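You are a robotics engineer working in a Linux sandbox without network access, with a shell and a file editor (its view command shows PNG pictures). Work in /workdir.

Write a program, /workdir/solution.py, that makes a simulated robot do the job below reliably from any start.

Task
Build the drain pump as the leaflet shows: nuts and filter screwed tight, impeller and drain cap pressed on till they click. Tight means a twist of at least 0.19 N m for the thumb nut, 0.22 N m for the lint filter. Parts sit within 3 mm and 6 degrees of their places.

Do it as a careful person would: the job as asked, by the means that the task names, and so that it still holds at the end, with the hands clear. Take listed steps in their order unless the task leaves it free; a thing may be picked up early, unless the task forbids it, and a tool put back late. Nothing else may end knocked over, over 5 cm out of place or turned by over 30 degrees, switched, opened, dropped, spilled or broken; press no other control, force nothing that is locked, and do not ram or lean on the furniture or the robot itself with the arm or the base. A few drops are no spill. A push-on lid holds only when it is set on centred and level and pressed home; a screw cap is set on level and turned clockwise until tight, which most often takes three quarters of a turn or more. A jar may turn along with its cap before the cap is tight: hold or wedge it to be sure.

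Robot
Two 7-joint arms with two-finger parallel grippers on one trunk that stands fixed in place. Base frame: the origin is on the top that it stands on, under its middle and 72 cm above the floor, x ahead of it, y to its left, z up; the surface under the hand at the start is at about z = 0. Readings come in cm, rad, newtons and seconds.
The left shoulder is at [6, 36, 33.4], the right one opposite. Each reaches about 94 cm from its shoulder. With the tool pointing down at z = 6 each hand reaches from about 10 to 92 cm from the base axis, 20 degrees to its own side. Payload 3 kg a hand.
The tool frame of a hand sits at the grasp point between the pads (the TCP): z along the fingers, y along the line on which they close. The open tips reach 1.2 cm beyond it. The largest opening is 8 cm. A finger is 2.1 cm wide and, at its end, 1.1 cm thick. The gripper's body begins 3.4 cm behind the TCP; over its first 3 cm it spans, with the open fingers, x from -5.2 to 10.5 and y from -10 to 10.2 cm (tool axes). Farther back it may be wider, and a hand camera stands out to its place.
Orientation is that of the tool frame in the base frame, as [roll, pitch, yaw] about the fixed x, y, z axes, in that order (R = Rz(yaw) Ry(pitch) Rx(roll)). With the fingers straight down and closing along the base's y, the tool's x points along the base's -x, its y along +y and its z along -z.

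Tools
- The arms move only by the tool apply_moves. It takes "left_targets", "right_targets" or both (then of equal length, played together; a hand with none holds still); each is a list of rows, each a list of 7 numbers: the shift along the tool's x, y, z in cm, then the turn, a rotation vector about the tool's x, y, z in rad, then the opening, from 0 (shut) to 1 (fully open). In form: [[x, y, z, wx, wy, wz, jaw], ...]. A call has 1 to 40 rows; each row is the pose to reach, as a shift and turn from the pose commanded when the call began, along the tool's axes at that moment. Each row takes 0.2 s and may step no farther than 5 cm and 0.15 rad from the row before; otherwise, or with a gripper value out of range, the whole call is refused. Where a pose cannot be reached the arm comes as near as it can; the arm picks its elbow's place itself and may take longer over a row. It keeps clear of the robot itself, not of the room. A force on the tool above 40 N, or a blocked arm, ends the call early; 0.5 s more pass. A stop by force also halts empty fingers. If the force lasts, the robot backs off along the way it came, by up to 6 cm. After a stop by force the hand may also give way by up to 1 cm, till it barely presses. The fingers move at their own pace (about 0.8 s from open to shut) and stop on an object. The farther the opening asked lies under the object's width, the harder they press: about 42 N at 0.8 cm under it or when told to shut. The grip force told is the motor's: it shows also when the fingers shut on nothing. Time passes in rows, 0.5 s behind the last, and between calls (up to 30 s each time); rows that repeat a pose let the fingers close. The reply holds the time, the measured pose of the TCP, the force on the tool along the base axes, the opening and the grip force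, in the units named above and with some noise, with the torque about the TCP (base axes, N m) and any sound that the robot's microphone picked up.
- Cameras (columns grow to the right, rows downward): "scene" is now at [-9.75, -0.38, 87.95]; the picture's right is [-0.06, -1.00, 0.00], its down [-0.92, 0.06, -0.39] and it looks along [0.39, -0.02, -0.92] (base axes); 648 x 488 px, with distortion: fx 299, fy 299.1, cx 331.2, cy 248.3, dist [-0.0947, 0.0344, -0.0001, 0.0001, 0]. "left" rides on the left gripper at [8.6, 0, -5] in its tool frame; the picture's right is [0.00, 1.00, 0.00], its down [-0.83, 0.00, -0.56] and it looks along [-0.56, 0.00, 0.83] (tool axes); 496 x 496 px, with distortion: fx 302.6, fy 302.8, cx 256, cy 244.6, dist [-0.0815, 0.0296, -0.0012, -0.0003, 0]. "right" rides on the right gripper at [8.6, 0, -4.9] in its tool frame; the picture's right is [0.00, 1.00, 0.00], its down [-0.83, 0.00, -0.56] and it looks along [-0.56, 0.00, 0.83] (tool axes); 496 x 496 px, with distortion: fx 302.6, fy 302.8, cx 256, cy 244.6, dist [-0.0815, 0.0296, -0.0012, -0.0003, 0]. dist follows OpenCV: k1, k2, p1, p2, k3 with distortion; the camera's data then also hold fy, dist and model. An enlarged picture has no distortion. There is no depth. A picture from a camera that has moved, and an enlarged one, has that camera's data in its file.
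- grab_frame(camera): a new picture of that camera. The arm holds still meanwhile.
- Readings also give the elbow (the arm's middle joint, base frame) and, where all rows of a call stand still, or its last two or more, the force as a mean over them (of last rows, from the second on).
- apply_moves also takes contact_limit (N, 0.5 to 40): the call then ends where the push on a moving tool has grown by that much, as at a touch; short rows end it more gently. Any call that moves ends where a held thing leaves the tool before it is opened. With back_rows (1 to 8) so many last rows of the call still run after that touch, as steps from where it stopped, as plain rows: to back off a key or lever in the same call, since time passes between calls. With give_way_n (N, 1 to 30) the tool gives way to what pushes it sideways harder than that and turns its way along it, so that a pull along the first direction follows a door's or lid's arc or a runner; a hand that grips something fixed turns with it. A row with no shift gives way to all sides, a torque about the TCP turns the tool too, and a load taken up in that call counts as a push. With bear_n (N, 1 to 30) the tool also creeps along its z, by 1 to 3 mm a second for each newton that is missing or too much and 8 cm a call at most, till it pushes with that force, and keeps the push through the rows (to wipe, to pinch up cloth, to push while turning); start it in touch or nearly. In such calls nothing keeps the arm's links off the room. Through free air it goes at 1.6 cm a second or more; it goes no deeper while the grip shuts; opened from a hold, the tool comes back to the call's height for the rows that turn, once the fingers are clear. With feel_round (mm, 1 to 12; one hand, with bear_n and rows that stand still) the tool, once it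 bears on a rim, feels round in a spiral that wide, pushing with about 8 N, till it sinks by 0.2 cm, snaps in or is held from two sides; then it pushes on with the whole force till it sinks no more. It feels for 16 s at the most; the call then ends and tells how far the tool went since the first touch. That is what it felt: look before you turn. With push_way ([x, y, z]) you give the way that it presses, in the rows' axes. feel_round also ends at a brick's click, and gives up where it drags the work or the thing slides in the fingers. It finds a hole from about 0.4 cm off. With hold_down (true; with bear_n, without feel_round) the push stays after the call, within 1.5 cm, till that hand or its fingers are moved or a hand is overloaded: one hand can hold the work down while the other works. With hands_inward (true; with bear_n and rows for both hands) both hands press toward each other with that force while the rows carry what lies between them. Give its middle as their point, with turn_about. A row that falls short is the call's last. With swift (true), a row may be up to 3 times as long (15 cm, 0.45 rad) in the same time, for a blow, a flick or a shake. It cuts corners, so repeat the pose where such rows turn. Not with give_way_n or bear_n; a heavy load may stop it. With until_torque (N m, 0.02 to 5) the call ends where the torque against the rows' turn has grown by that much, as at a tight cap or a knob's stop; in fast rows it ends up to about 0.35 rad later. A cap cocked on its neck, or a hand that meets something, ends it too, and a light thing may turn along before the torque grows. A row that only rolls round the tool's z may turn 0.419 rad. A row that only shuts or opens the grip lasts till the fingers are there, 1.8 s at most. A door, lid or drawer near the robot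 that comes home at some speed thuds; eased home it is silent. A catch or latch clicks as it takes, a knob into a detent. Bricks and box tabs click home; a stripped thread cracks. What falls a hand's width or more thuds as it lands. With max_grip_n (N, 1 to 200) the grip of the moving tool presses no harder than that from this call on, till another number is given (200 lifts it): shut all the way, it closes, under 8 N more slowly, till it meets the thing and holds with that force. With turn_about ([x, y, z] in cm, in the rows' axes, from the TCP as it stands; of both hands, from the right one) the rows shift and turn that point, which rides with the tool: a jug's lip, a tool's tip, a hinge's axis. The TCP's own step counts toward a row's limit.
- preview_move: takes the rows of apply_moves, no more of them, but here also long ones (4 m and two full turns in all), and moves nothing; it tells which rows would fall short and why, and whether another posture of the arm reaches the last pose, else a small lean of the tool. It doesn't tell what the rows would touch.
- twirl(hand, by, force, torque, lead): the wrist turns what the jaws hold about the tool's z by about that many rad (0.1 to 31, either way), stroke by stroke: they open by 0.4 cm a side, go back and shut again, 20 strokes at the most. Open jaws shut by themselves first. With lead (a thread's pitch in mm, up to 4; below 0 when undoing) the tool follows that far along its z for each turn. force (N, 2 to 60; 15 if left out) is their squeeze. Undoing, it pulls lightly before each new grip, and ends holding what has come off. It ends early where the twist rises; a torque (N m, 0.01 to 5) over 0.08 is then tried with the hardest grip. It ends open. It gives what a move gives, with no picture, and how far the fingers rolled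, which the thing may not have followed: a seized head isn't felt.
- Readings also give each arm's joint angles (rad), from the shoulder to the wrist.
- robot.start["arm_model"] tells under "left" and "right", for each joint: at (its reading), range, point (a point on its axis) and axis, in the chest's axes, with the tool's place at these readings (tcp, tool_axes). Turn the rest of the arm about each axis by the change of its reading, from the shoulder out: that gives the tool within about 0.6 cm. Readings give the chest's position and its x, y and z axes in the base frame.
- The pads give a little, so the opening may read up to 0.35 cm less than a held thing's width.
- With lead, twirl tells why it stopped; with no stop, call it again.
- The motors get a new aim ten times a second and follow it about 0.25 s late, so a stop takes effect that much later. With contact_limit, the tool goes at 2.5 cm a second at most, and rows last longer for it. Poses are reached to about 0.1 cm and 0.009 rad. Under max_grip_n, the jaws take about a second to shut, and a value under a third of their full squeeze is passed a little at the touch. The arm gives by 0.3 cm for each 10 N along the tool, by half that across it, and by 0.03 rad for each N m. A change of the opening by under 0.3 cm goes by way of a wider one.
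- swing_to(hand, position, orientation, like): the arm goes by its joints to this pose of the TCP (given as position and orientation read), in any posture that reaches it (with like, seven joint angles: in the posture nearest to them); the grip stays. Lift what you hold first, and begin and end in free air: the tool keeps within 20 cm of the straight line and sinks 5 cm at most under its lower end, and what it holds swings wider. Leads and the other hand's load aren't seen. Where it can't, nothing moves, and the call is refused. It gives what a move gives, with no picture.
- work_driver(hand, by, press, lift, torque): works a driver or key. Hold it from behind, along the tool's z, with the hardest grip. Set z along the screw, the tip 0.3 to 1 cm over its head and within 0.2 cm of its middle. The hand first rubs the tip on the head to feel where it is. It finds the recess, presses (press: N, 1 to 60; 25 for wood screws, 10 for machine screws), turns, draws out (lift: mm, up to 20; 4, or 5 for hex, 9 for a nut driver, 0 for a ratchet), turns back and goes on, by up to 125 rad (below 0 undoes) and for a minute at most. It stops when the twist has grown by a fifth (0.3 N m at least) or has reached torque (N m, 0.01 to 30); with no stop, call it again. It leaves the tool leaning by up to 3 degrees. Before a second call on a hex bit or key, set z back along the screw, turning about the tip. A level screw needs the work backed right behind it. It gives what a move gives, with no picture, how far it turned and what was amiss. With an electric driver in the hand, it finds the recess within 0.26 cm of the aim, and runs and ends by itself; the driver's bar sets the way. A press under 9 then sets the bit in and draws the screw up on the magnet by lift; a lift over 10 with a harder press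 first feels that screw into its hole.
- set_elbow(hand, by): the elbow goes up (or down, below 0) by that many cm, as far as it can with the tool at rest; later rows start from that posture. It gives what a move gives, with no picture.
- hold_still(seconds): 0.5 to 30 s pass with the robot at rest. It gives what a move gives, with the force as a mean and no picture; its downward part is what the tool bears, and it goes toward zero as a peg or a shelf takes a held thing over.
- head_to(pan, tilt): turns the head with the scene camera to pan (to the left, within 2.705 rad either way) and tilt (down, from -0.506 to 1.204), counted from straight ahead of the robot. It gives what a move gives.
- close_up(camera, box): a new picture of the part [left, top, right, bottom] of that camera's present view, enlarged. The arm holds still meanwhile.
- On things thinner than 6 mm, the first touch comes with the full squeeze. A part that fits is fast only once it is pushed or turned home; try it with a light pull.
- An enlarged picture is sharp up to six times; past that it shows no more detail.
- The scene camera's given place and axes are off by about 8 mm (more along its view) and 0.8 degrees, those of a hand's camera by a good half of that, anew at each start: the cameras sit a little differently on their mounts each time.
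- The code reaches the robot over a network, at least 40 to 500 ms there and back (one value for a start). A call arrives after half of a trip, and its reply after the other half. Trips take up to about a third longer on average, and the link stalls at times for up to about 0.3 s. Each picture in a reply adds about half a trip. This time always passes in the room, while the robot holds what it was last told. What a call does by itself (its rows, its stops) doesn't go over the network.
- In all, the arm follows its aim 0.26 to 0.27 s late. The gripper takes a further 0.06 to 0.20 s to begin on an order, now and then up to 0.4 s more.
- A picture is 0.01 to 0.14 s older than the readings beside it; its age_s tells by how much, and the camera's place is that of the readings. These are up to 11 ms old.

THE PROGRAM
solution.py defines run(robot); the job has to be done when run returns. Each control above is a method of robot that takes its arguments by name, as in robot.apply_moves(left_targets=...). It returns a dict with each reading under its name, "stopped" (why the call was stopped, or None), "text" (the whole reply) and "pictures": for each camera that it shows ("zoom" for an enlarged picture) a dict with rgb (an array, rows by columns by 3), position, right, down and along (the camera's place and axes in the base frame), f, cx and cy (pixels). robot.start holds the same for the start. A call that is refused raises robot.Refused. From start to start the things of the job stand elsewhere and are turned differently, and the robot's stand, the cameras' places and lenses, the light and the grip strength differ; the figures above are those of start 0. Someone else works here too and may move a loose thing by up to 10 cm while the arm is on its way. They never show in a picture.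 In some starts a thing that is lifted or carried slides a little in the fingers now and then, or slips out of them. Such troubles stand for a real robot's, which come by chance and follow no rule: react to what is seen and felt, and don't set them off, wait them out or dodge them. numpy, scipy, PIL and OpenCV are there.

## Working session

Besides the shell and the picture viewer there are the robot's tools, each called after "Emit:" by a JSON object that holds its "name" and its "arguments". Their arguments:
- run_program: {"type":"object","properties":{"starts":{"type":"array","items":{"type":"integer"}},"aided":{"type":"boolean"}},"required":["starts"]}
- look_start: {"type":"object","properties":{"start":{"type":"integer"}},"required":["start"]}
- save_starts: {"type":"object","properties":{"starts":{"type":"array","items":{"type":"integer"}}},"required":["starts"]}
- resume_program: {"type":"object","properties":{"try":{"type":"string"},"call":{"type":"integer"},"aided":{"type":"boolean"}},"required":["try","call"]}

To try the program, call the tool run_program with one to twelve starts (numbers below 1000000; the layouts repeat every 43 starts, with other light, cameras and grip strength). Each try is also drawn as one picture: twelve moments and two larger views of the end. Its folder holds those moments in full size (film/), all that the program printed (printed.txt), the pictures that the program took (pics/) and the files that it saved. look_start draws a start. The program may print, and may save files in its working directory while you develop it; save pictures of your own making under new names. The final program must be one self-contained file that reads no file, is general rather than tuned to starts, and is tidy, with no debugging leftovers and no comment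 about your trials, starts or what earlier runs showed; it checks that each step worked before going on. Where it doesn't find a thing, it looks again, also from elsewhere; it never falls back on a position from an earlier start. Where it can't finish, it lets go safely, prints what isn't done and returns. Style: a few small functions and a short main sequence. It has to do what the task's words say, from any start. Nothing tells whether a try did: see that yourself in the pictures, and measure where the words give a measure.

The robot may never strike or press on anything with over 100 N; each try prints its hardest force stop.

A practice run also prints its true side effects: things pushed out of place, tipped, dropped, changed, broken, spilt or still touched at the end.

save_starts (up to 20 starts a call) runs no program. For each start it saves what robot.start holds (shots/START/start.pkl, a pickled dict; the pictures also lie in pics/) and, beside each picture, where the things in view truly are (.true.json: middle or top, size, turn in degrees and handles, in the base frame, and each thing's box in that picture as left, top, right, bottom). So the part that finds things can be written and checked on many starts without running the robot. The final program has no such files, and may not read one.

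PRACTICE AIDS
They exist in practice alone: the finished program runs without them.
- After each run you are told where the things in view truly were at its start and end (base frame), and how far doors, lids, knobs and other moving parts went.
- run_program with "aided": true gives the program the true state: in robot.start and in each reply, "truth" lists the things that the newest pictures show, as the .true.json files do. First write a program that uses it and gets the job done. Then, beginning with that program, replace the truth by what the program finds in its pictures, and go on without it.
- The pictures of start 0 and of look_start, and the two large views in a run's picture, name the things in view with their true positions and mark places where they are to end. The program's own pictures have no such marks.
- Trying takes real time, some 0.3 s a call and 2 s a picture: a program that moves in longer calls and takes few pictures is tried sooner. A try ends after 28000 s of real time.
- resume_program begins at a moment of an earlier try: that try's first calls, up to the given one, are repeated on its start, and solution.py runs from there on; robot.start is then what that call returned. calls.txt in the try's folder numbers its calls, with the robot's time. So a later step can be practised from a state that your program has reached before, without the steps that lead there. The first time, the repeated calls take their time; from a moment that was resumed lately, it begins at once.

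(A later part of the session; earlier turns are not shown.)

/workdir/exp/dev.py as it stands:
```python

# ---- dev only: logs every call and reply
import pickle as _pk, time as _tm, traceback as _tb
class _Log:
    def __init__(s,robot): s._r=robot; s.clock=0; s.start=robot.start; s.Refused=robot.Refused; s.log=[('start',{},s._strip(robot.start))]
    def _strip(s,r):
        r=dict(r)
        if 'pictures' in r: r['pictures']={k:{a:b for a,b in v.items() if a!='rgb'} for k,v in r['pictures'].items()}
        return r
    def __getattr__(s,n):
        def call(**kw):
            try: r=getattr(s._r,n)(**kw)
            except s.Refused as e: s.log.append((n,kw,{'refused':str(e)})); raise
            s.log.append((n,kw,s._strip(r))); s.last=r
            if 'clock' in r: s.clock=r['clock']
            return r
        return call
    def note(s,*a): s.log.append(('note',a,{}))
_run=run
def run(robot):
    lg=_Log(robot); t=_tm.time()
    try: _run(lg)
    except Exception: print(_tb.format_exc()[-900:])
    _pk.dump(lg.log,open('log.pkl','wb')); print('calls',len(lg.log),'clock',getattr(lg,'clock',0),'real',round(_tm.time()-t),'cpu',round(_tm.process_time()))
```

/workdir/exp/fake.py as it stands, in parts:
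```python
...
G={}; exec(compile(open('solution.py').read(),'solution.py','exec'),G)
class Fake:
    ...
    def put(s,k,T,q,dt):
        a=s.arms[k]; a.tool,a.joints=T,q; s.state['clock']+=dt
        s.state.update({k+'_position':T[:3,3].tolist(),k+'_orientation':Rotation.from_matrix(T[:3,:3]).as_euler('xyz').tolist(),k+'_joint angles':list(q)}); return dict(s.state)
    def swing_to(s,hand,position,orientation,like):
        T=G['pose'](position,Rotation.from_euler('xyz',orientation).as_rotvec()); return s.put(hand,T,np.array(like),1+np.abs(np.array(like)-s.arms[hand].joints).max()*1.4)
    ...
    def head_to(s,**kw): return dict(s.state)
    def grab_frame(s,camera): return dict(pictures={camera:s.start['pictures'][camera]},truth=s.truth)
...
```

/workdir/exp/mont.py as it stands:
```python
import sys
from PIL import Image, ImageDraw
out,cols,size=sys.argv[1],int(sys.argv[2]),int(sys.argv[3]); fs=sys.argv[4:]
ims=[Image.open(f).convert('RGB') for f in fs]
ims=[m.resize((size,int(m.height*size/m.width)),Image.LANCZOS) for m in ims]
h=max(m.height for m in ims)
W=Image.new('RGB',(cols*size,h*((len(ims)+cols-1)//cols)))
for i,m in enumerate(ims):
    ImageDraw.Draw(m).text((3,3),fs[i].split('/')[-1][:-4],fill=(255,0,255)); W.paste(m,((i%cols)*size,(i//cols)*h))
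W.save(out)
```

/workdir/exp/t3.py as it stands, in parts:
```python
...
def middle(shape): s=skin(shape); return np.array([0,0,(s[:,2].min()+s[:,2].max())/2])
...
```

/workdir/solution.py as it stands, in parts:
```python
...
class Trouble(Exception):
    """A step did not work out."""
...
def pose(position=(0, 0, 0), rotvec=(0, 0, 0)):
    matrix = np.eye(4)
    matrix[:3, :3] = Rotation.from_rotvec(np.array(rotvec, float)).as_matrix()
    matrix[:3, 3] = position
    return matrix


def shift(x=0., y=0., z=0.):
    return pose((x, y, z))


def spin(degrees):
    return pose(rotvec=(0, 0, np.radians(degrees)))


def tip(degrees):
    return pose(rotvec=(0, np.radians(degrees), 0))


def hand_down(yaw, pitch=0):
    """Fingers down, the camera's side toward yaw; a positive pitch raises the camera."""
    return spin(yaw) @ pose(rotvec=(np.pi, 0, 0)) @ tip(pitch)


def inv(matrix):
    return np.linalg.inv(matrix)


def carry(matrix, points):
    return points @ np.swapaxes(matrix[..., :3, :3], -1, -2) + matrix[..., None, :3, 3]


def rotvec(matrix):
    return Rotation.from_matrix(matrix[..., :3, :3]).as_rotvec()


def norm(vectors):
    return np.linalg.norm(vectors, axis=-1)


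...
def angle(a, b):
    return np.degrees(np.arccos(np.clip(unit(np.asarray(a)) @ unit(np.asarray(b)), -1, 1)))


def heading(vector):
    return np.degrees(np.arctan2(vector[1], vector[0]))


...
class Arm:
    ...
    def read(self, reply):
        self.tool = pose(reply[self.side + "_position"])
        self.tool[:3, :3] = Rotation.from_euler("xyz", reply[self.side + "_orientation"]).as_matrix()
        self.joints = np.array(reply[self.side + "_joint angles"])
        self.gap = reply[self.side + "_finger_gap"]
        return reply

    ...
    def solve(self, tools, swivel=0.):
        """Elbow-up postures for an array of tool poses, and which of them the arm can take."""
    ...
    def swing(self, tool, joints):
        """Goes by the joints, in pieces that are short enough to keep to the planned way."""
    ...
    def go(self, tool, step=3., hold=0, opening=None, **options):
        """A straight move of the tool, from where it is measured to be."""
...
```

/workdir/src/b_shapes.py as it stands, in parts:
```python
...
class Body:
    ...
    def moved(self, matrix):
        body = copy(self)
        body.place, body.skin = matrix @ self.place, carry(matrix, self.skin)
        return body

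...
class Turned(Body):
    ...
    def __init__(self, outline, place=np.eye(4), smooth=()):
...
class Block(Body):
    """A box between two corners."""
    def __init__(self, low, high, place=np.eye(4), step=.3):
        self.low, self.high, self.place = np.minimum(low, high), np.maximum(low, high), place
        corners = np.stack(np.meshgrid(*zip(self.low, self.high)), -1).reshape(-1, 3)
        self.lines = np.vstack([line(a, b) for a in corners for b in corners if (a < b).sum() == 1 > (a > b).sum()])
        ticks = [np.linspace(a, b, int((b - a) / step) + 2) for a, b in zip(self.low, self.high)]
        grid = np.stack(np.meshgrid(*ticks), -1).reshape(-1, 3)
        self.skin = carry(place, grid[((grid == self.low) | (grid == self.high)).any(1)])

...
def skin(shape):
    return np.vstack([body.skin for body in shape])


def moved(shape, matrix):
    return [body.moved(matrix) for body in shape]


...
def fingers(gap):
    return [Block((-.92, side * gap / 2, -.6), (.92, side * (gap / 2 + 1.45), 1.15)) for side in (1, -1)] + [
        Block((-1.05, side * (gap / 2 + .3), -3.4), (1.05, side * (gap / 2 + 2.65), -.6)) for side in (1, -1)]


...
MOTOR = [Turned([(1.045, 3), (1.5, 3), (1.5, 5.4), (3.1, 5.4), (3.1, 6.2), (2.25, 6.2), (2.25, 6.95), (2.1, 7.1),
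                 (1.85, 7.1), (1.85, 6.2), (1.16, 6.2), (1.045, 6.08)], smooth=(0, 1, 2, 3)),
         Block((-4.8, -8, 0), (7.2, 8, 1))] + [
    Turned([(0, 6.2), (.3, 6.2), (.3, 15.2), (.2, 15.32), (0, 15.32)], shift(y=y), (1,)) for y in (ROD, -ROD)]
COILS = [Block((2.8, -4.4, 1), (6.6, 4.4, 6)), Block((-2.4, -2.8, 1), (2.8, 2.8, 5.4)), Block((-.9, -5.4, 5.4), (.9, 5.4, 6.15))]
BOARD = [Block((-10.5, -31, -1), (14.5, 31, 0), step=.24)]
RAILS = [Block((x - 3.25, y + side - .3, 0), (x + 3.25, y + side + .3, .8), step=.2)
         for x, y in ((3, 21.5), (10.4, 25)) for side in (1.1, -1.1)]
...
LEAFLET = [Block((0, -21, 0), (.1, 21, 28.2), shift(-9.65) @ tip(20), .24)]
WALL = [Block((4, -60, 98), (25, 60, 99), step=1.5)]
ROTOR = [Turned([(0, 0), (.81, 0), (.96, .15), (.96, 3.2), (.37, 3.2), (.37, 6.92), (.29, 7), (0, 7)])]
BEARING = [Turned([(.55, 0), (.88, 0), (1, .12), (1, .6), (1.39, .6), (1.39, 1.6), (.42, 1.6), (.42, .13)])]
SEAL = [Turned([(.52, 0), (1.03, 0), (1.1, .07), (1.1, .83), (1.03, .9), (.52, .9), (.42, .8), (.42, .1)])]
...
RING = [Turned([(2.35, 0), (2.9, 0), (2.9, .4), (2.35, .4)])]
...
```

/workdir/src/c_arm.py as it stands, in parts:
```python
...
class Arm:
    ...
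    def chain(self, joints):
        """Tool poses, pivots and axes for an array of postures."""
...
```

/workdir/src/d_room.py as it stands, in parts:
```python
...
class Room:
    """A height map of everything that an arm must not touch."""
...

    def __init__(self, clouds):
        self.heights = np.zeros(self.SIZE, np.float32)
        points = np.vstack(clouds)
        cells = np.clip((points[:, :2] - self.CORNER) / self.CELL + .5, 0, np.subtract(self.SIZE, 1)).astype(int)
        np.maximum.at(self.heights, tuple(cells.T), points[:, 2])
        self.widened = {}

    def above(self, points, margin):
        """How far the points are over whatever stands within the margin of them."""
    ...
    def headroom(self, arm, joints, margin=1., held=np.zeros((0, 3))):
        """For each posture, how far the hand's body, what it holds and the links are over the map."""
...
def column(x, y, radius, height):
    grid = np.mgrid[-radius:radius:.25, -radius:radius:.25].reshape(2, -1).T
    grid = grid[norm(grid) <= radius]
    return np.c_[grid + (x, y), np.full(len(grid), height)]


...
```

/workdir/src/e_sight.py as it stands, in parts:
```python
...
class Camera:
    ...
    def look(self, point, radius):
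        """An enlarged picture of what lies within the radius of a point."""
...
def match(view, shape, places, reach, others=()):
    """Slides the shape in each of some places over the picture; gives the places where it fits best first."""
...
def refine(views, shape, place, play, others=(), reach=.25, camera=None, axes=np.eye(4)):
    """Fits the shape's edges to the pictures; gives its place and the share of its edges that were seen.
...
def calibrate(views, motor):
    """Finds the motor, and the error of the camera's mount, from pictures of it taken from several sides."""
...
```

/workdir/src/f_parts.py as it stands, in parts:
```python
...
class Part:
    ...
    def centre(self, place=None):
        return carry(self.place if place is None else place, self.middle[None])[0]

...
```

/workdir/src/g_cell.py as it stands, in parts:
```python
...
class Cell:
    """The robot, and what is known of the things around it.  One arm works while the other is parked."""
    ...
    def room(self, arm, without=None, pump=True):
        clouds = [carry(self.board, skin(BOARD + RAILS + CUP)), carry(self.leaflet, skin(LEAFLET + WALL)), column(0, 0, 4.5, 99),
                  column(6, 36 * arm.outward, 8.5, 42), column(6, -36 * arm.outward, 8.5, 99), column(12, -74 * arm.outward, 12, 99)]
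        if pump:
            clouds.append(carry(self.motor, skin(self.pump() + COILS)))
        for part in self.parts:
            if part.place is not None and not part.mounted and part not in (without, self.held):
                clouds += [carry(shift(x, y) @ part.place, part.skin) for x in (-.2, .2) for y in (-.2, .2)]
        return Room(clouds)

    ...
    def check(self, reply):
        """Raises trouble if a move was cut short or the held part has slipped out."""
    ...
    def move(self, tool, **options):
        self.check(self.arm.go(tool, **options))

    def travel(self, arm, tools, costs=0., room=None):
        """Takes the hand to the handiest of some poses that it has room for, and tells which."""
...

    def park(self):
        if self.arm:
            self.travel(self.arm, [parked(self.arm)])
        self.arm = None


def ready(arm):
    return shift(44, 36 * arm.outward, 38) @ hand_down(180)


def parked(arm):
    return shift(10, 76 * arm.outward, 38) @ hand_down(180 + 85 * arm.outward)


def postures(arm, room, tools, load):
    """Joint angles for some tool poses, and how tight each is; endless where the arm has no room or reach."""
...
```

View /workdir/pics/m.png

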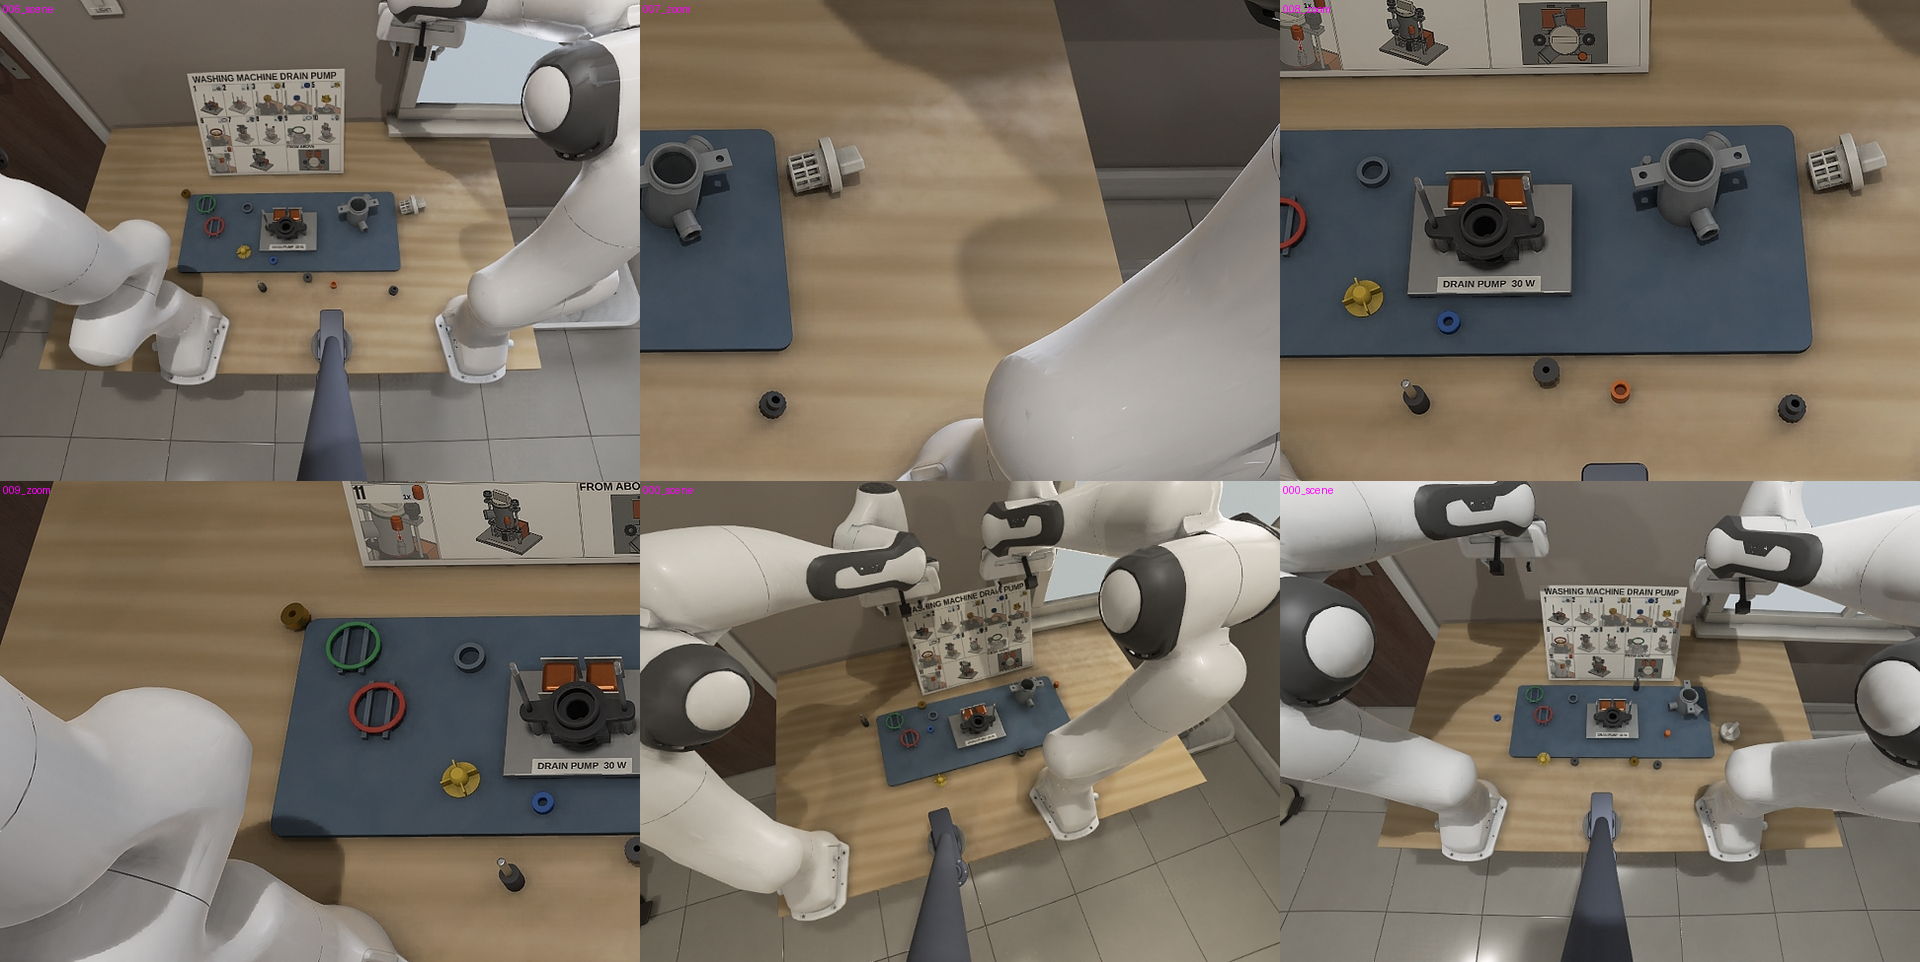

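```bash
cd /workdir && python3 - <<'E'
s=open('src/b_shapes.py').read()
s=s.replace('WALL = [Block((4, -60, 98), (25, 60, 99), step=1.5)]\n','')
open('src/b_shapes.py','w').write(s)
s=open('src/d_room.py').read()
s=s.replace('''    def __init__(self, clouds):
        self.heights = np.zeros(self.SIZE, np.float32)
''','''    def __init__(self, clouds, wall):
        self.heights = np.zeros(self.SIZE, np.float32)
        self.heights[int((wall - self.CORNER[0]) / self.CELL):] = 99
''')
open('src/d_room.py','w').write(s)
s=open('src/g_cell.py').read()
s=s.replace("skin(LEAFLET + WALL)","skin(LEAFLET)").replace("return Room(clouds)","return Room(clouds, wall=self.leaflet[0, 3] + 4)")
s=s.replace('''    def park(self):
''','''    def clear_the_view(self):
        for arm in self.arms:
            self.arm = arm
            self.move(pose((42, arm.tool[1, 3], 40), rotvec(arm.tool)), step=4.5)
            self.move(ready(arm), step=4.5)
            self.check(arm.swing(parked(arm), arm.solve(parked(arm)[None])[0][0]))
        self.arm = None

    def park(self):
''')
open('src/g_cell.py','w').write(s)
E
cat > src/h_find.py <<'E'


# ---------------------------------------------------------------- finding things

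def look_from(cell, arm, point, distance, radius, yaw=None, pitches=(0, 20, -15, 40)):
    """A hand camera's picture of a point, with the camera's side toward yaw if it can be."""
    turns = np.array([(around, pitch) for pitch in pitches for around in range(0, 360, 15)])
    tools = [pose(point) @ hand_down(*turn) @ shift(z=-distance) for turn in turns]
    costs = abs(turns[:, 1] - pitches[0]) / 20 + (0 if yaw is None else abs((turns[:, 0] - yaw + 180) % 360 - 180) / 15)
    cell.travel(arm, tools, costs)
    return cell.cameras[arm].look(point, radius)


def calibrate_hand(cell, arm):
    point = cell.motor[:3, 3] + 7 * UP
    views = [look_from(cell, arm, point, 20, 11, yaw, (pitch, 10)) for yaw, pitch in ((90, 0), (180, 25), (270, 0))]
    cell.motor, score = calibrate(views, cell.motor)
    if score < .45:
        raise Trouble(f"the {arm.side} camera does not make out the motor")


def surroundings(cell, part):
    """The bodies near a part that may hide some of it."""
    near = [other for other in cell.parts if other is not part and other.place is not None and not other.mounted
            and norm(other.centre() - part.centre()) < 5 + other.radius]
    pump = moved(cell.pump() + COILS, cell.motor) if norm(part.centre() - cell.motor[:3, 3]) < 20 else []
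    return moved(BOARD, cell.board) + pump + [body for other in near for body in moved(other.shape, other.place)]


def resting(part, spot, floor, tilts):
    """The places in which a part may lie over a spot."""
    places = []
    for tilt in tilts:
        for azimuth in range(0, 360, 20) if tilt % 180 else [0]:
            for turn in range(0, part.period, 45 if tilt % 180 else 15):
                place = spin(azimuth) @ tip(tilt) @ spin(turn)
                place = shift(*(spot - part.centre(place))[:2]) @ place
                places.append(shift(z=floor - carry(place, part.skin)[:, 2].min()) @ place)
    return places


def locate(cell, part, views, reach):
    """Finds in the views how a part lies, within reach of where it is taken to be.  Tells how well it fits."""
    ground = Room([carry(cell.board, skin(BOARD + RAILS)), carry(cell.motor, skin(MOTOR[1:2]))], wall=89)
    spot, others, turn = part.centre(), surroundings(cell, part), .2 * (part.period > 1)
    floors = np.unique(np.round(-ground.above(column(*spot[:2], reach, 0), 0), 1))
    fits = []
    for tilts in ((0,),) if part.shape is RING else ((0, 180), (25, 50, 75, 90, 110, 150)):
        for place in [best for tilt in tilts for floor in floors[[0, -1] if tilt % 180 == 0 else [len(floors) // 2]]
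                      for best in match(views[0], part.shape, resting(part, spot, floor, [tilt]), reach, others)[:2]]:
            place, _ = refine(views[:1], part.shape, place, [.5, .5, .05, .15, .15, turn], others, .3)
            fits.append(refine(views, part.shape, place, [.5, .5, .3, .15, .15, turn], others, .3))
        place, score = max(fits, key=lambda fit: fit[1])
        if score > .72:
            break
    if angle(place[:3, 2], UP) > 90 and part.shape is SEAL:
        place = place @ pose(2 * part.middle) @ tip(180)
    if angle(place[:3, 2], UP) < 6:
        level = shift(*place[:2, 3]) @ spin(heading(place[:3, 0]))
        floor = -np.percentile(ground.above(carry(level, part.skin[part.skin[:, 2] < .01]), 0), 10)
        place, _ = refine(views, part.shape, shift(z=floor) @ level, [.5, .5, .01, 0, 0, turn], others, .3)
    part.place = place
    return score
E
cat > src/i_handle.py <<'E'


# ---------------------------------------------------------------- picking up

def seatings(cell, part, in_hand, height):
    """The tool poses that hold a part at a height over its seat, turned so that the hand has room."""
    seat, tool = cell.motor @ shift(z=height) @ part.seat, inv(in_hand)
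    if part.period == 360:
        return np.array([seat @ tool])
    return np.array([seat @ spin(yaw - heading(tool[:3, 0])) @ tool for yaw in part.yaws])


def direct_grasps(cell, part, arm, place):
    """The tool poses on an upright part from which the arm can go on to put it in."""
    if part.period == 1:
        tools = [place @ spin(turn) @ part.hold for turn in range(0, 360, 10)]
    else:
        tools = [place @ spin(turn) @ part.hold for turn in range(0, 360, min(part.period, 180))]
    room, load = cell.room(arm, part, pump=False), skin(fingers(part.width))
    return [tool for tool in tools if np.isfinite(postures(
        arm, room, seatings(cell, part, inv(tool) @ place, 5), load)[1]).any()] if part.period == 360 else tools * bool(
        np.isfinite(postures(arm, room, seatings(cell, part, inv(part.hold), 5), load)[1]).any())


def plan_grasp(cell, part):
    """The best arm and tool pose for taking a part."""
    plans = []
    for arm in cell.arms:
        tools = np.array(direct_grasps(cell, part, arm, part.place))
        if len(tools):
            joints, costs = postures(arm, cell.room(arm, part), tools, skin(fingers(min(8, part.width + 1.6))))
            costs = costs + .15 * norm(joints - arm.joints) + 2 * (arm is not cell.arm)
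            plans.append((costs.min(), arm, tools[costs.argmin()]))
    cost, arm, tool = min(plans, key=lambda plan: plan[0])
    if np.isinf(cost):
        raise Trouble(f"no grip on the {part.name}")
    return arm, tool


def pick_up(cell, part):
    arm, tool = plan_grasp(cell, part)
    views = [look_from(cell, arm, part.centre(), 15, part.radius + 3, heading(tool[:3, 0]))]
    print('   far', locate(cell, part, views, 2.5), part.centre(), part.tilt)
    arm, tool = plan_grasp(cell, part)
    room = cell.room(arm, part)
    rise = carry(part.place, part.skin)[:, 2].max() + 2.7 - tool[2, 3]
    arm.opening = min(8, part.width + 1.6)
    cell.travel(arm, [shift(z=rise) @ tool], room=room)
    views.append(cell.cameras[arm].look(part.centre(), part.radius + 1.5))
    print('   near', locate(cell, part, views, 1.), part.centre(), part.tilt)
    arm, tool = plan_grasp(cell, part)
    cell.move(shift(z=.8) @ tool, contact_limit=8)
    cell.move(tool, hold=1, contact_limit=8)
    settle(cell, tool, .07)
    arm.go(arm.tool, opening=max(0, part.width - 1))
    print('   gap', arm.gap, part.width)
    cell.held, cell.in_hand = part, inv(arm.tool) @ part.place
    cell.in_hand[1, 3] -= carry(cell.in_hand, part.middle[None])[0, 1]
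    cell.move(shift(z=3) @ arm.tool, step=1.5)


def settle(cell, tool, within=.045):
    """Takes out what friction has left of a move."""
    arm = cell.arm
    for _ in range(5):
        error = inv(arm.tool) @ tool
        if norm(error[:3, 3]) < within and norm(rotvec(error)) < .012:
            break
        cell.move(arm.tool @ pose(.6 * error[:3, 3], .6 * rotvec(error)), hold=1)


def sight_held(cell, view):
    """Measures how the part sits between the fingers."""
    part, tool = cell.held, cell.arm.tool
    place, score = refine([view], part.shape, tool @ cell.in_hand, [.15, .04, .04, .03, .08, .1 * (part.period > 1)], axes=tool)
    cell.in_hand = inv(tool) @ place
    return score
E
cat > exp/truthy.py <<'E'


# ---- dev only: survey from the true state
def truth_survey(cell):
    robot=cell.robot
    robot.head_to(pan=0,tilt=1.166); r=robot.grab_frame(camera='scene')
    truth=list({(t['name'],round(t['centre'][0]/2) if 'nut' in t['name'] else 0):t for t in r['truth']+robot.start.get('truth',[])}.values())
    NAMES={'magnet rotor':'rotor','brass bearing':'bearing','shaft seal':'shaft seal','impeller':'impeller','red housing seal':'red seal','pump housing':'housing','thumb nut':'nut','green filter seal':'green seal','lint filter':'filter','drain cap':'drain cap'}
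    for t in truth:
        c=np.array(t['centre'])
        if 'leaflet' in t['name']: cell.leaflet=shift(c[0],c[1],0)@spin(t['yaw']+90)
        if 'red' in t['name']: cell.motor=cell.board=shift(c[0]-3,c[1]-21.5,1)
        for p in cell.parts:
            if p.place is None and p.name.endswith(NAMES.get(t['name'],'?')):
                p.place=pose(c)@spin(t['yaw']+90)@pose(-p.middle); break
def show(reply,arm,what=''):
    s=arm.side; print('  ',what,'z %.2f'%arm.tool[2,3],'F',reply.get(s+'_mean force',reply[s+'_force']),'M',reply[s+'_moment'],'gap',arm.gap,(reply['stopped'] or '')[:90],{k:v for k,v in reply.items() if not k.startswith(('left','right','chest','head')) and k not in('clock','stopped','text','pictures','truth')})
E
cat > exp/p1.py <<'E'
def rel(cell,P): 
    Q=inv(cell.motor)@P; return '%s tilt %.1f'%(Q[:3,3],angle(Q[:3,2],UP))
def insert(cell,part):
    arm=cell.arm; cam=cell.cameras[arm]
    top=max(skin(cell.pump())[:,2].max()+1.5-part.seat[2,3],part.mouth+3)
    k=cell.travel(arm,seatings(cell,part,cell.in_hand,top))
    aim=lambda h: seatings(cell,part,cell.in_hand,h)[k]
    mouth=(cell.motor@part.seat)[:3,3]+part.mouth*UP
    far=cam.look(cell.motor[:3,3]+8*UP,9)
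    v=cam.look(carry(arm.tool@cell.in_hand,part.middle[None])[0],part.radius+.7)
    b=cell.in_hand; s=sight_held(cell,v); print('   held %.2f'%s,cell.in_hand[:3,3]-b[:3,3],np.degrees(rotvec(cell.in_hand@inv(b))))
    cell.move(aim(part.mouth+1.2),step=2,hold=1)
    near=cam.look(mouth,4.5)
    others=moved(COILS,cell.motor)
    for w in(far,near): w.screens=w.screens+moved(part.shape,w.told@inv(cam.mount)@cell.in_hand)
    b=cell.motor; cell.motor,s=refine([far,near],cell.pump(),cell.motor,[.3,.3,.01,0,0,.03],others); print('   motor %.2f'%s,cell.motor[:3,3]-b[:3,3],heading(cell.motor[:3,0]))
    cell.move(aim(part.mouth+.3),hold=1); settle(cell,aim(part.mouth+.3)); cam.look(mouth,3)
    r=arm.go(aim(part.drop),step=.3,hold=1,contact_limit=4); show(r,arm,'down'); print('   at',rel(cell,arm.tool@cell.in_hand)); cam.look(mouth,3)
    arm.go(arm.tool,opening=part.width+1); cell.held=None
    r=arm.go(shift(z=3)@arm.tool,hold=1); show(r,arm,'up')
    seat=cell.motor@part.seat; views=[cam.look(seat[:3,3]+2*UP,4.5)]
    cell.move(shift(z=7)@arm.tool,hold=1); views.append(cam.look(seat[:3,3]+2*UP,5))
    part.place=seat
    P,s=refine(views,part.shape,seat,[.3,.3,.5,.05,.05,0],moved(cell.pump()+COILS,cell.motor),.5); print('   sits %.2f'%s,rel(cell,P))
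    part.mounted=True
def run(robot):
    np.set_printoptions(precision=2,suppress=True)
    cell=Cell(robot); cell.clear_the_view(); truth_survey(cell)
    for arm in cell.arms: calibrate_hand(cell,arm); print(arm.side,cell.motor[:3,3])
    for part in cell.parts[:2]:
        print(part.name,robot.clock); pick_up(cell,part); insert(cell,part)
    look_from(cell,cell.arm,cell.motor[:3,3]+8*UP,13,4.5,180,(35,20))
E
cat > mk.sh <<'E'
#!/bin/sh
cd /workdir; cat src/[a-y]_*.py "$@" > solution.py
E
chmod +x mk.sh; ./mk.sh exp/truthy.py exp/p1.py exp/dev.py
python3 - <<'E'
s=open('/workdir/exp/fake.py').read()
s=s.replace("return dict(s.state)\n    def swing_to","return dict(s.state,stopped=None)\n    def swing_to")
open('/workdir/exp/fake.py','w').write(s)
E
cat > exp/fk1.py <<'E'
import sys; sys.argv=['x']; exec(open('/workdir/exp/fake.py').read())
G['calibrate']=lambda v,m:(m,1); G['locate']=lambda *a:1; G['refine']=lambda v,s,p,*a,**k:(p,1)
G['Cell'].check=lambda s,r:None
G['run'](Fake(1))
E
python3 exp/fk1.py; rm -f log.pkl
```

```text
left [30.5 12.   1. ]
right [30.5 12.   1. ]
rotor 53.73772749333177
   far 1 [27.8 -6.4  4.5] 0.00011459665254114654
   near 1 [27.8 -6.4  4.5] 0.00011459665254114654
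   gap 8.01 0.74
   held 1.00 [0. 0. 0.] [ 0. -0. -0.]
   motor 1.00 [0. 0. 0.] 0.0
   down z 12.10 F [0.1, -0.6, 1.4] M [-0.02, -0.05, 0.0] gap 8.01  {}
   at [0.   0.   3.85] tilt 0.0
   up z 15.10 F [0.1, -0.6, 1.4] M [-0.02, -0.05, 0.0] gap 8.01  {}
   sits 1.00 [0.  0.  2.4] tilt 0.0
bearing 90.5953982916221
   far 1 [18.4  6.1  0.8] 0.00011459665254114654
   near 1 [18.4  6.1  0.8] 0.00011459665254114654
   gap 8.01 2.8
   held 1.00 [ 0.  0. -0.] [-0. -0. -0.]
   motor 1.00 [0. 0. 0.] 0.0
   down z 11.63 F [0.1, -0.6, 1.4] M [-0.02, -0.05, 0.0] gap 8.01  {}
   at [-0.   0.   8.6] tilt 0.0
   up z 14.63 F [0.1, -0.6, 1.4] M [-0.02, -0.05, 0.0] gap 8.01  {}
   sits 1.00 [0.  0.  5.6] tilt 0.0
calls 100 clock 125.13697622010736 real 9 cpu 16
```

Emit:
{"name": "run_program", "arguments": {"starts": [1], "aided": true}}

```text
start 1: the program ran to its end; ended at 138 s after 75 calls; force stops 0; side effects: none; picture: runs/020_start1/film.png
truly, at the start (base frame, cm): magnet rotor middle [27.8, -6.4, 4.5], turned -141.0 degrees; brass bearing middle [18.4, 6.1, 0.8], turned -108.0 degrees; shaft seal middle [18.9, 23.9, 0.5], turned -71.0 degrees; red housing seal middle [33.5, 33.5, 2.0], turned -90.0 degrees; pump housing middle [38.2, -4.0, 5.1], turned -90.0 degrees; green filter seal middle [40.9, 37.0, 2.0], turned -90.0 degrees; thumb nut middle [30.0, 0.1, 2.2], turned 71.0 degrees; thumb nut middle [19.1, -1.6, 1.2], turned 121.0 degrees; impeller middle [21.7, 11.6, 2.0], turned 5.0 degrees; lint filter middle [38.8, -17.1, 4.6], turned -19.0 degrees; drain cap middle [26.9, -21.5, 1.0], turned -135.0 degrees; pump leaflet middle [60.7, 2.1, 13.3], turned -90.0 degrees; pump motor middle [31.7, 12.0, 8.7], turned -90.0 degrees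; blue work board middle [32.5, 12.0, 1.0], turned -90.0 degrees
truly, at the end (base frame, cm): brass bearing middle [18.4, 6.1, 0.8], turned -108.0 degrees; red housing seal middle [33.5, 33.5, 2.0], turned -90.0 degrees; pump housing middle [38.2, -4.0, 5.1], turned -90.0 degrees; green filter seal middle [40.9, 37.0, 2.0], turned -90.0 degrees; thumb nut middle [19.1, -1.6, 1.2], turned 121.0 degrees; impeller middle [21.7, 11.6, 2.0], turned 5.0 degrees; lint filter middle [38.8, -17.1, 4.6], turned -19.0 degrees; drain cap middle [26.9, -21.5, 1.0], turned -135.0 degrees; pump motor middle [31.7, 12.0, 8.7], turned -90.0 degrees; blue work board middle [32.5, 12.0, 1.0], turned -90.0 degrees; pump leaflet middle [60.7, 2.1, 13.3], turned -90.0 degrees
left [30.61 11.95  1.02]
right [30.47 11.96  0.97]
rotor 67.4
   far 0.670615275558176 [27.86 -6.44  4.5 ] 0.00011459665254114654
   near 0.7284001058533991 [27.88 -6.44  4.5 ] 0.00011459665254114654
   gap 0.66 0.74
   held 0.75 [ 0.06  0.02 -0.01] [-0.01  0.88 -0.  ]
   motor 0.61 [ 0.11 -0.01  0.01] -0.49798397155257695
   down z 12.15 F [-0.3, 0.2, -0.3] M [-0.03, 0.02, -0.02] gap 0.66  {}
   at [ 0.05 -0.01  3.91] tilt 0.1
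   up z 15.16 F [0.3, -0.6, -0.4] M [-0.01, -0.02, -0.01] gap 1.77  {}
   sits 0.69 [ 0.01 -0.01  2.3 ] tilt 0.2
bearing 129.6
   far 0.905457370107605 [18.5   6.07  0.8 ] 0.00011459665254114654
Traceback (most recent call last):
  File "solution.py", line 902, in run
    try: _run(lg)
         ~~~~^^^^
  File "solution.py", line 879, in run
    print(part.name,robot.clock); pick_up(cell,part); insert(cell,part)
                                  ~~~~~~~^^^^^^^^^^^
  File "solution.py", line 798, in pick_up
    arm, tool = plan_grasp(cell, part)
                ~~~~~~~~~~^^^^^^^^^^^^
  File "solution.py", line 790, in plan_grasp
    raise Trouble(f"no grip on the {part.name}")
<run_path>.Trouble: no grip on the bearing

calls 76 clock 137.4 real 195 cpu 13
```

```bash
cd /workdir && wc -l src/* solution.py && python3 exp/mont.py pics/m.png 5 380 $(ls runs/020_start1/pics/*zoom.png | tail -n 10); cut -c1-110 runs/020_start1/calls.txt | awk '{print $1,$2,$3,$4,$5}' | tr '\n' ';' | cut -c1-3000
```

```text
   69 src/a_base.py
  158 src/b_shapes.py
   79 src/c_arm.py
   51 src/d_room.py
  173 src/e_sight.py
   53 src/f_parts.py
  108 src/g_cell.py
   63 src/h_find.py
   77 src/i_handle.py
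  904 solution.py
 1735 total
1 1.6 s apply_moves ;2 2.9 s apply_moves ;3 5.2 s swing_to ;4 7.5 s swing_to ;5 9.0 s apply_moves ;6 10.7 s apply_moves ;7 13.1 s swing_to ;8 15.6 s swing_to ;9 17.0 s head_to ;10 17.4 s grab_frame ;11 20.4 s swing_to ;12 22.7 s swing_to ;13 25.0 s swing_to ;14 26.3 s apply_moves ;15 26.7 s close_up ;16 29.8 s swing_to ;17 31.1 s apply_moves ;18 31.5 s close_up ;19 34.8 s swing_to ;20 36.1 s apply_moves ;21 36.5 s close_up ;22 40.2 s swing_to ;23 42.6 s swing_to ;24 43.9 s apply_moves ;25 47.0 s swing_to ;26 49.7 s swing_to ;27 52.4 s swing_to ;28 53.7 s apply_moves ;29 54.0 s close_up ;30 61.2 s swing_to ;31 62.5 s apply_moves ;32 62.9 s close_up ;33 66.1 s swing_to ;34 67.4 s apply_moves ;35 67.8 s close_up ;36 72.7 s swing_to ;37 75.8 s swing_to ;38 78.2 s swing_to ;39 80.3 s apply_moves ;40 83.2 s swing_to ;41 85.8 s swing_to ;42 88.2 s swing_to ;43 89.5 s apply_moves ;44 89.9 s close_up ;45 94.7 s apply_moves ;46 96.2 s apply_moves ;47 96.6 s close_up ;48 99.4 s apply_moves ;49 100.8 s apply_moves ;50 102.2 s apply_moves ;51 103.5 s apply_moves ;52 104.8 s apply_moves ;53 106.1 s apply_moves ;54 107.6 s apply_moves ;55 109.9 s apply_moves ;56 111.8 s swing_to ;57 113.1 s apply_moves ;58 113.5 s close_up ;59 114.1 s close_up ;60 116.5 s apply_moves ;61 116.8 s close_up ;62 118.5 s apply_moves ;63 119.9 s apply_moves ;64 120.3 s close_up ;65 124.0 s apply_moves ;66 124.4 s close_up ;67 125.9 s apply_moves ;68 127.2 s apply_moves ;69 127.6 s close_up ;70 129.6 s apply_moves ;71 130.0 s close_up ;72 131.9 s apply_moves ;73 135.7 s swing_to ;74 137.4 s apply_moves ;75 137.8 s close_up ;
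```

View /workdir/pics/m.png

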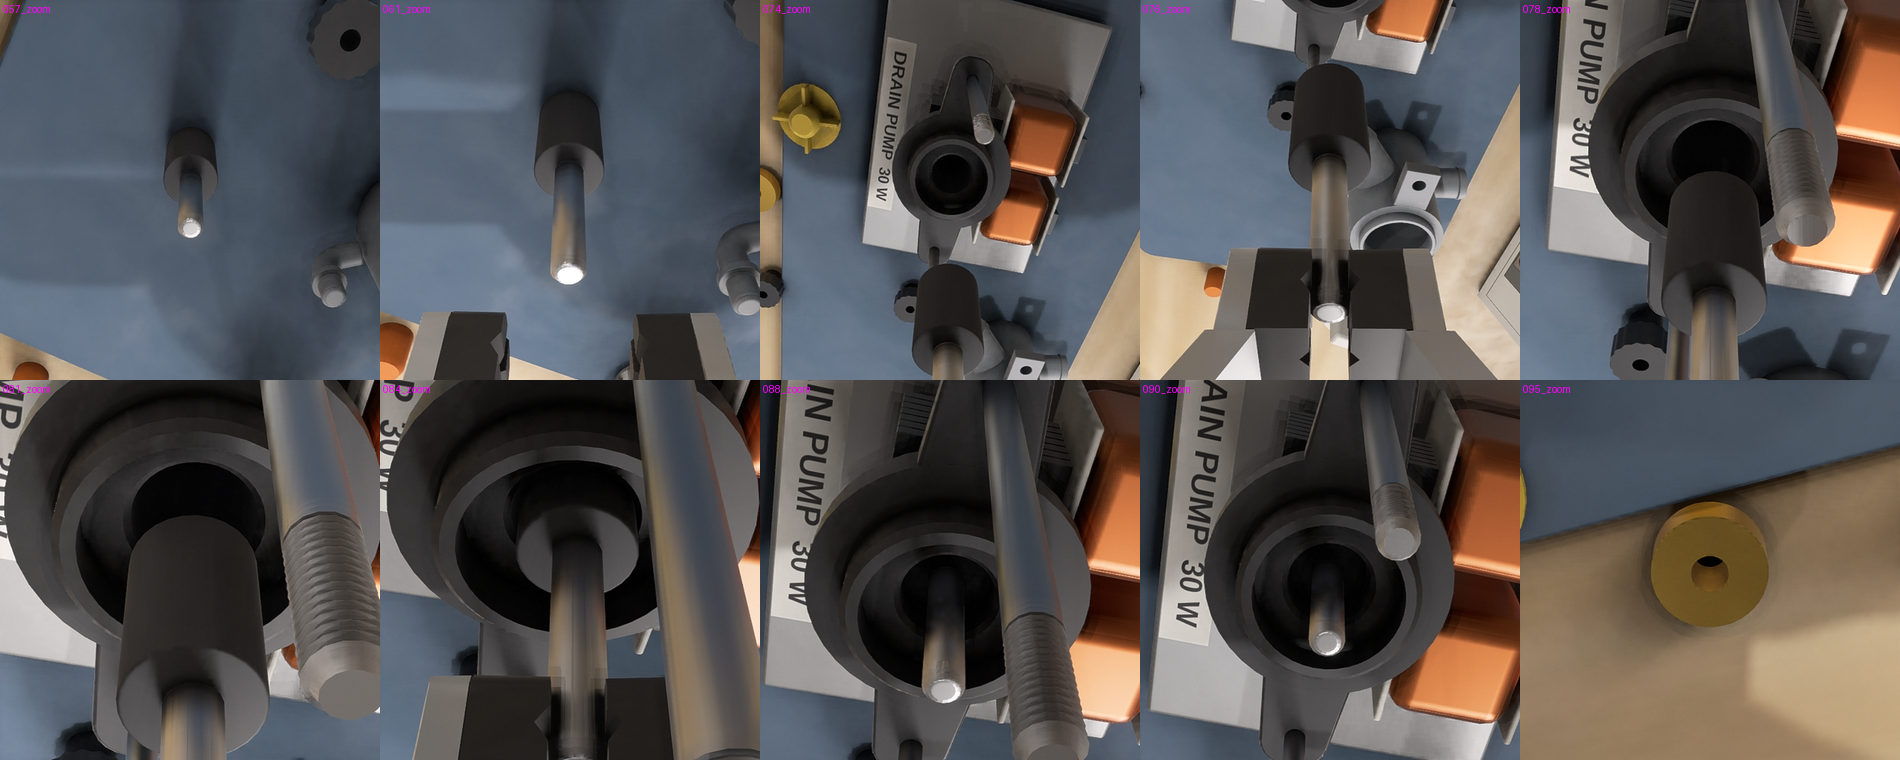

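```bash
cd /workdir && cat > exp/dev.py <<'E'


# ---- dev only: logs every call and reply, checkpoints, resume
import pickle as _pk, time as _tm, traceback as _tb, base64 as _b64, zlib as _zl, builtins as _bi
class _Log:
    def __init__(s,robot):
        s._r=robot; s.clock=0; s.start=robot.start; s.Refused=robot.Refused; s.n=0; s.reading=robot.start
        if _RESUME:
            s.start=dict(_RESUME['start']); s.start['pictures']={k:dict(v,rgb=np.zeros((488,648,3) if k=='scene' else (496,496,3),np.uint8)) for k,v in s.start['pictures'].items()}; s.n=_RESUME['n']; s.reading=_RESUME['reading']
        s.log=[('start',{},s._strip(s.start))]
    def _strip(s,r):
        r=dict(r)
        if 'pictures' in r: r['pictures']={k:{a:b for a,b in v.items() if a!='rgb'} for k,v in r['pictures'].items()}
        return r
    def __getattr__(s,n):
        def call(**kw):
            try: r=getattr(s._r,n)(**kw)
            except s.Refused as e: s.n+=1; s.log.append((n,kw,{'refused':str(e)})); raise
            s.n+=1; s.log.append((n,kw,s._strip(r))); s.last=r
            if 'clock' in r: s.clock=r['clock']; s.reading=s._strip(r)
            return r
        return call
    def note(s,*a): s.log.append(('note',a,{}))
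_RESUME=_pk.loads(_zl.decompress(_b64.b64decode(_STATE))) if '_STATE' in globals() else None
def _state(cell):
    return dict(n=cell.robot.n,reading=cell.robot.reading,motor=cell.motor,board=cell.board,leaflet=cell.leaflet,arm=cell.arm and cell.arm.side,
        parts=[(p.place,p.mounted) for p in cell.parts],errors=[c.error for c in[*cell.cameras.values(),cell.scene]],mounts=[c.mount for c in[*cell.cameras.values(),cell.scene]],openings=[a.opening for a in cell.arms],
        held=cell.held and cell.parts.index(cell.held),in_hand=cell.in_hand)
def _restore(cell,S):
    cell.motor,cell.board,cell.leaflet,cell.in_hand=S['motor'],S['board'],S['leaflet'],S['in_hand']; cell.held=None if S['held'] is None else cell.parts[S['held']]
    for p,(a,b) in zip(cell.parts,S['parts']): p.place,p.mounted=a,b
    for c,e,m in zip([*cell.cameras.values(),cell.scene],S['errors'],S['mounts']): c.error,c.mount=e,m
    for a,o in zip(cell.arms,S['openings']):
        a.opening=o; a.read(S['reading'])
        if a.side==S['arm']: cell.arm=a
def checkpoint(cell,name): cell.robot.note('state',name,_state(cell)); print('#',cell.robot.n,name,'t',cell.robot.clock)
_prepare,_install,_run=prepare,install,run
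def prepare(cell):
    if _RESUME: _restore(cell,_RESUME)
    else: _prepare(cell)
def install(cell,part):
    if not part.mounted: checkpoint(cell,part.name); _install(cell,part)
def run(robot):
    np.set_printoptions(precision=2,suppress=True,linewidth=170)
    lg=_Log(robot); t=_tm.time()
    try: _run(lg)
    except Exception: print(_tb.format_exc()[-500:])
    _pk.dump(lg.log,open('log.pkl','wb')); print('calls',lg.n,'clock',lg.clock,'real',round(_tm.time()-t),'cpu',round(_tm.process_time()))
E
cat > exp/res.py <<'E'
"""python3 exp/res.py RUN NAME [k] -> exp/state.py (embed before dev.py); prints the call number"""
import sys,pickle,base64,zlib,glob
d=glob.glob(f'/workdir/runs/{sys.argv[1]}*')[0]; L=pickle.load(open(d+'/log.pkl','rb'))
S=[a[2] for n,a,r in L if n=='note' and a[0]=='state' and a[1]==sys.argv[2]][int(sys.argv[3]) if len(sys.argv)>3 else 0]
S['start']={k:v for k,v in L[0][2].items() if k!='truth'}; S['reading']={k:v for k,v in S['reading'].items() if k not in('truth','text','pictures')}
open('/workdir/exp/state.py','w').write('\n_STATE=%r\n'%base64.b64encode(zlib.compress(pickle.dumps(S)))); print(d.split('/')[-1],'call',S['n'])
E
cat > exp/t4.py <<'E'
import sys; sys.argv=['x']; exec(open('/workdir/exp/fake.py').read()); globals().update(G)
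rb=Fake(1); cell=Cell(rb); cell.clear_the_view=None; truth_survey(cell)
p=cell.parts[1]; p.place=shift(18.5,6.07,0); cell.parts[0].mounted=True
for arm in cell.arms:
    room=cell.room(arm,p); T=np.array([p.place@spin(t)@p.hold for t in range(0,360,10)]); q,ok=arm.solve(T); load=skin(fingers(4.4))
    print(ok.astype(int)); print(np.round(room.headroom(arm,q,.25,load),1)); print(np.round(room.above(carry(T,load),.25).min(1),2)); print(len(direct_grasps(cell,p,arm,p.place)))
    print(np.round(norm(arm.chain(q)[0][:,:3,3]-T[:,:3,3]),2))
E
python3 exp/t4.py
```

```text
[0 0 0 0 0 0 0 0 0 0 0 0 0 0 0 0 0 0 0 0 0 0 0 0 0 0 0 0 0 0 0 0 0 0 0 0]
[-9.9 -9.9 -2.5 -2.5 -1.9 -0.3 -0.3 -0.7 -2.3 -2.4 -3.1 -2.1 -1.7 -1.4
 -0.3 -0.3 -0.2 -0.   0.1 -0.  -0.2 -0.3 -0.3 -0.3 -0.3 -0.3 -0.3 -0.3
 -1.4 -1.7 -2.3 -2.4 -2.4 -0.3 -0.3 -0.3]
[ 0.64 -0.26 -0.26 -0.26 -0.26 -0.26 -0.26 -0.26 -0.26 -0.26 -0.26 -0.26
 -0.26 -0.26 -0.26 -0.26 -0.23 -0.03  0.06 -0.03 -0.17 -0.26 -0.26 -0.26
 -0.26 -0.26 -0.26 -0.26 -0.26 -0.26 -0.26 -0.26 -0.26 -0.26 -0.26 -0.26]
36
[0. 0. 0. 0. 0. 0. 0. 0. 0. 0. 0. 0. 0. 0. 0. 0. 0. 0. 0. 0. 0. 0. 0. 0.
 0. 0. 0. 0. 0. 0. 0. 0. 0. 0. 0. 0.]
[1 1 1 1 1 1 1 1 1 1 1 1 0 0 0 0 0 0 0 0 0 0 0 0 0 0 0 0 0 0 0 0 0 0 1 1]
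[ -9.9  -9.9  -2.5  -2.5  -1.9  -0.3  -0.3  -0.7  -2.3  -2.4  -3.1  -2.1
  -1.7  -1.4  -0.3  -0.3  -0.2  -0.    0.1  -0.   -0.2  -0.3  -0.3 -84.6
  -0.4  -0.3  -0.3 -77.   -1.4  -1.7  -2.3  -2.4  -2.4  -0.3  -0.3  -0.3]
[ 0.64 -0.26 -0.26 -0.26 -0.26 -0.26 -0.26 -0.26 -0.26 -0.26 -0.26 -0.26
 -0.26 -0.26 -0.26 -0.26 -0.23 -0.03  0.06 -0.03 -0.17 -0.26 -0.26 -0.26
 -0.26 -0.26 -0.26 -0.26 -0.26 -0.26 -0.26 -0.26 -0.26 -0.26 -0.26 -0.26]
36
[0.   0.   0.   0.   0.   0.   0.   0.   0.   0.   0.   0.   0.   0.
 0.   0.   0.   0.   0.   0.   0.   0.   0.   0.47 0.14 0.   0.01 0.
 0.   0.   0.   0.   0.   0.   0.   0.  ]
```

```bash
cd /workdir && cat >> exp/t4.py <<'E'
np.set_printoptions(precision=2,suppress=True,linewidth=170)
for arm in cell.arms:
    q,ok=arm.solve(T); print(arm.limits.T); print(q[::6]); f,pv,_=arm.chain(q[::6]); print(norm(pv[:,5]-pv[:,0])); print(pv[0])
E
python3 exp/t4.py | tail -n 34
```

```text
 0.   0.   0.   0.   0.   0.   0.   0.   0.   0.47 0.14 0.   0.01 0.
 0.   0.   0.   0.   0.   0.   0.   0.  ]
[[-2.86 -1.73 -2.86  0.1  -2.86 -0.58 -3.65]
 [ 2.86  1.73  2.86  3.04  2.86  3.12  2.08]]
[[ 1.28  0.28  0.    2.78  0.92  0.21 -2.78]
 [ 1.37  0.32  0.    2.71  1.72  0.12 -2.44]
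 [ 1.22  0.36  0.    2.96  0.09 -0.35  0.08]
 [ 1.    0.31  0.    2.73 -1.53  0.15  2.52]
 [ 1.09  0.28  0.    2.79 -0.72  0.22 -3.43]
 [ 1.19  0.27  0.    2.8   0.1   0.24 -3.1 ]]
[29.5  31.91 23.85 31.09 29.22 28.86]
[[ 6.01 35.99 33.41]
 [ 6.01 35.99 33.41]
 [ 8.49 27.58 63.77]
 [10.73 19.98 61.49]
 [13.91  9.22 23.85]
 [13.91  9.22 23.85]
 [20.14  6.07 11.88]]
[[-2.86 -1.73 -2.86  0.1  -2.86 -0.58 -3.65]
 [ 2.86  1.73  2.86  3.04  2.86  3.12  2.08]]
[[ 1.31  0.42  0.    2.49  0.55  0.33 -2.37]
 [ 1.28  0.43  0.    2.45  0.09  0.44 -3.  ]
 [ 1.28  0.42  0.    2.47 -0.34  0.39 -3.64]
 [ 1.21  0.42  0.    2.51 -0.84  0.22  2.03]
 [ 1.43  0.45  0.    2.59  0.66 -0.1  -0.28]
 [ 1.4   0.43  0.    2.51  1.05  0.13 -1.73]]
[38.53 39.8  39.22 37.95 35.41 37.94]
[[  6.01 -36.01  33.41]
 [  6.01 -36.01  33.41]
 [  9.37 -23.67  62.31]
 [ 11.35 -16.38  58.97]
 [ 15.79  -0.08  23.51]
 [ 15.79  -0.08  23.51]
 [ 20.14   6.07  11.88]]
```

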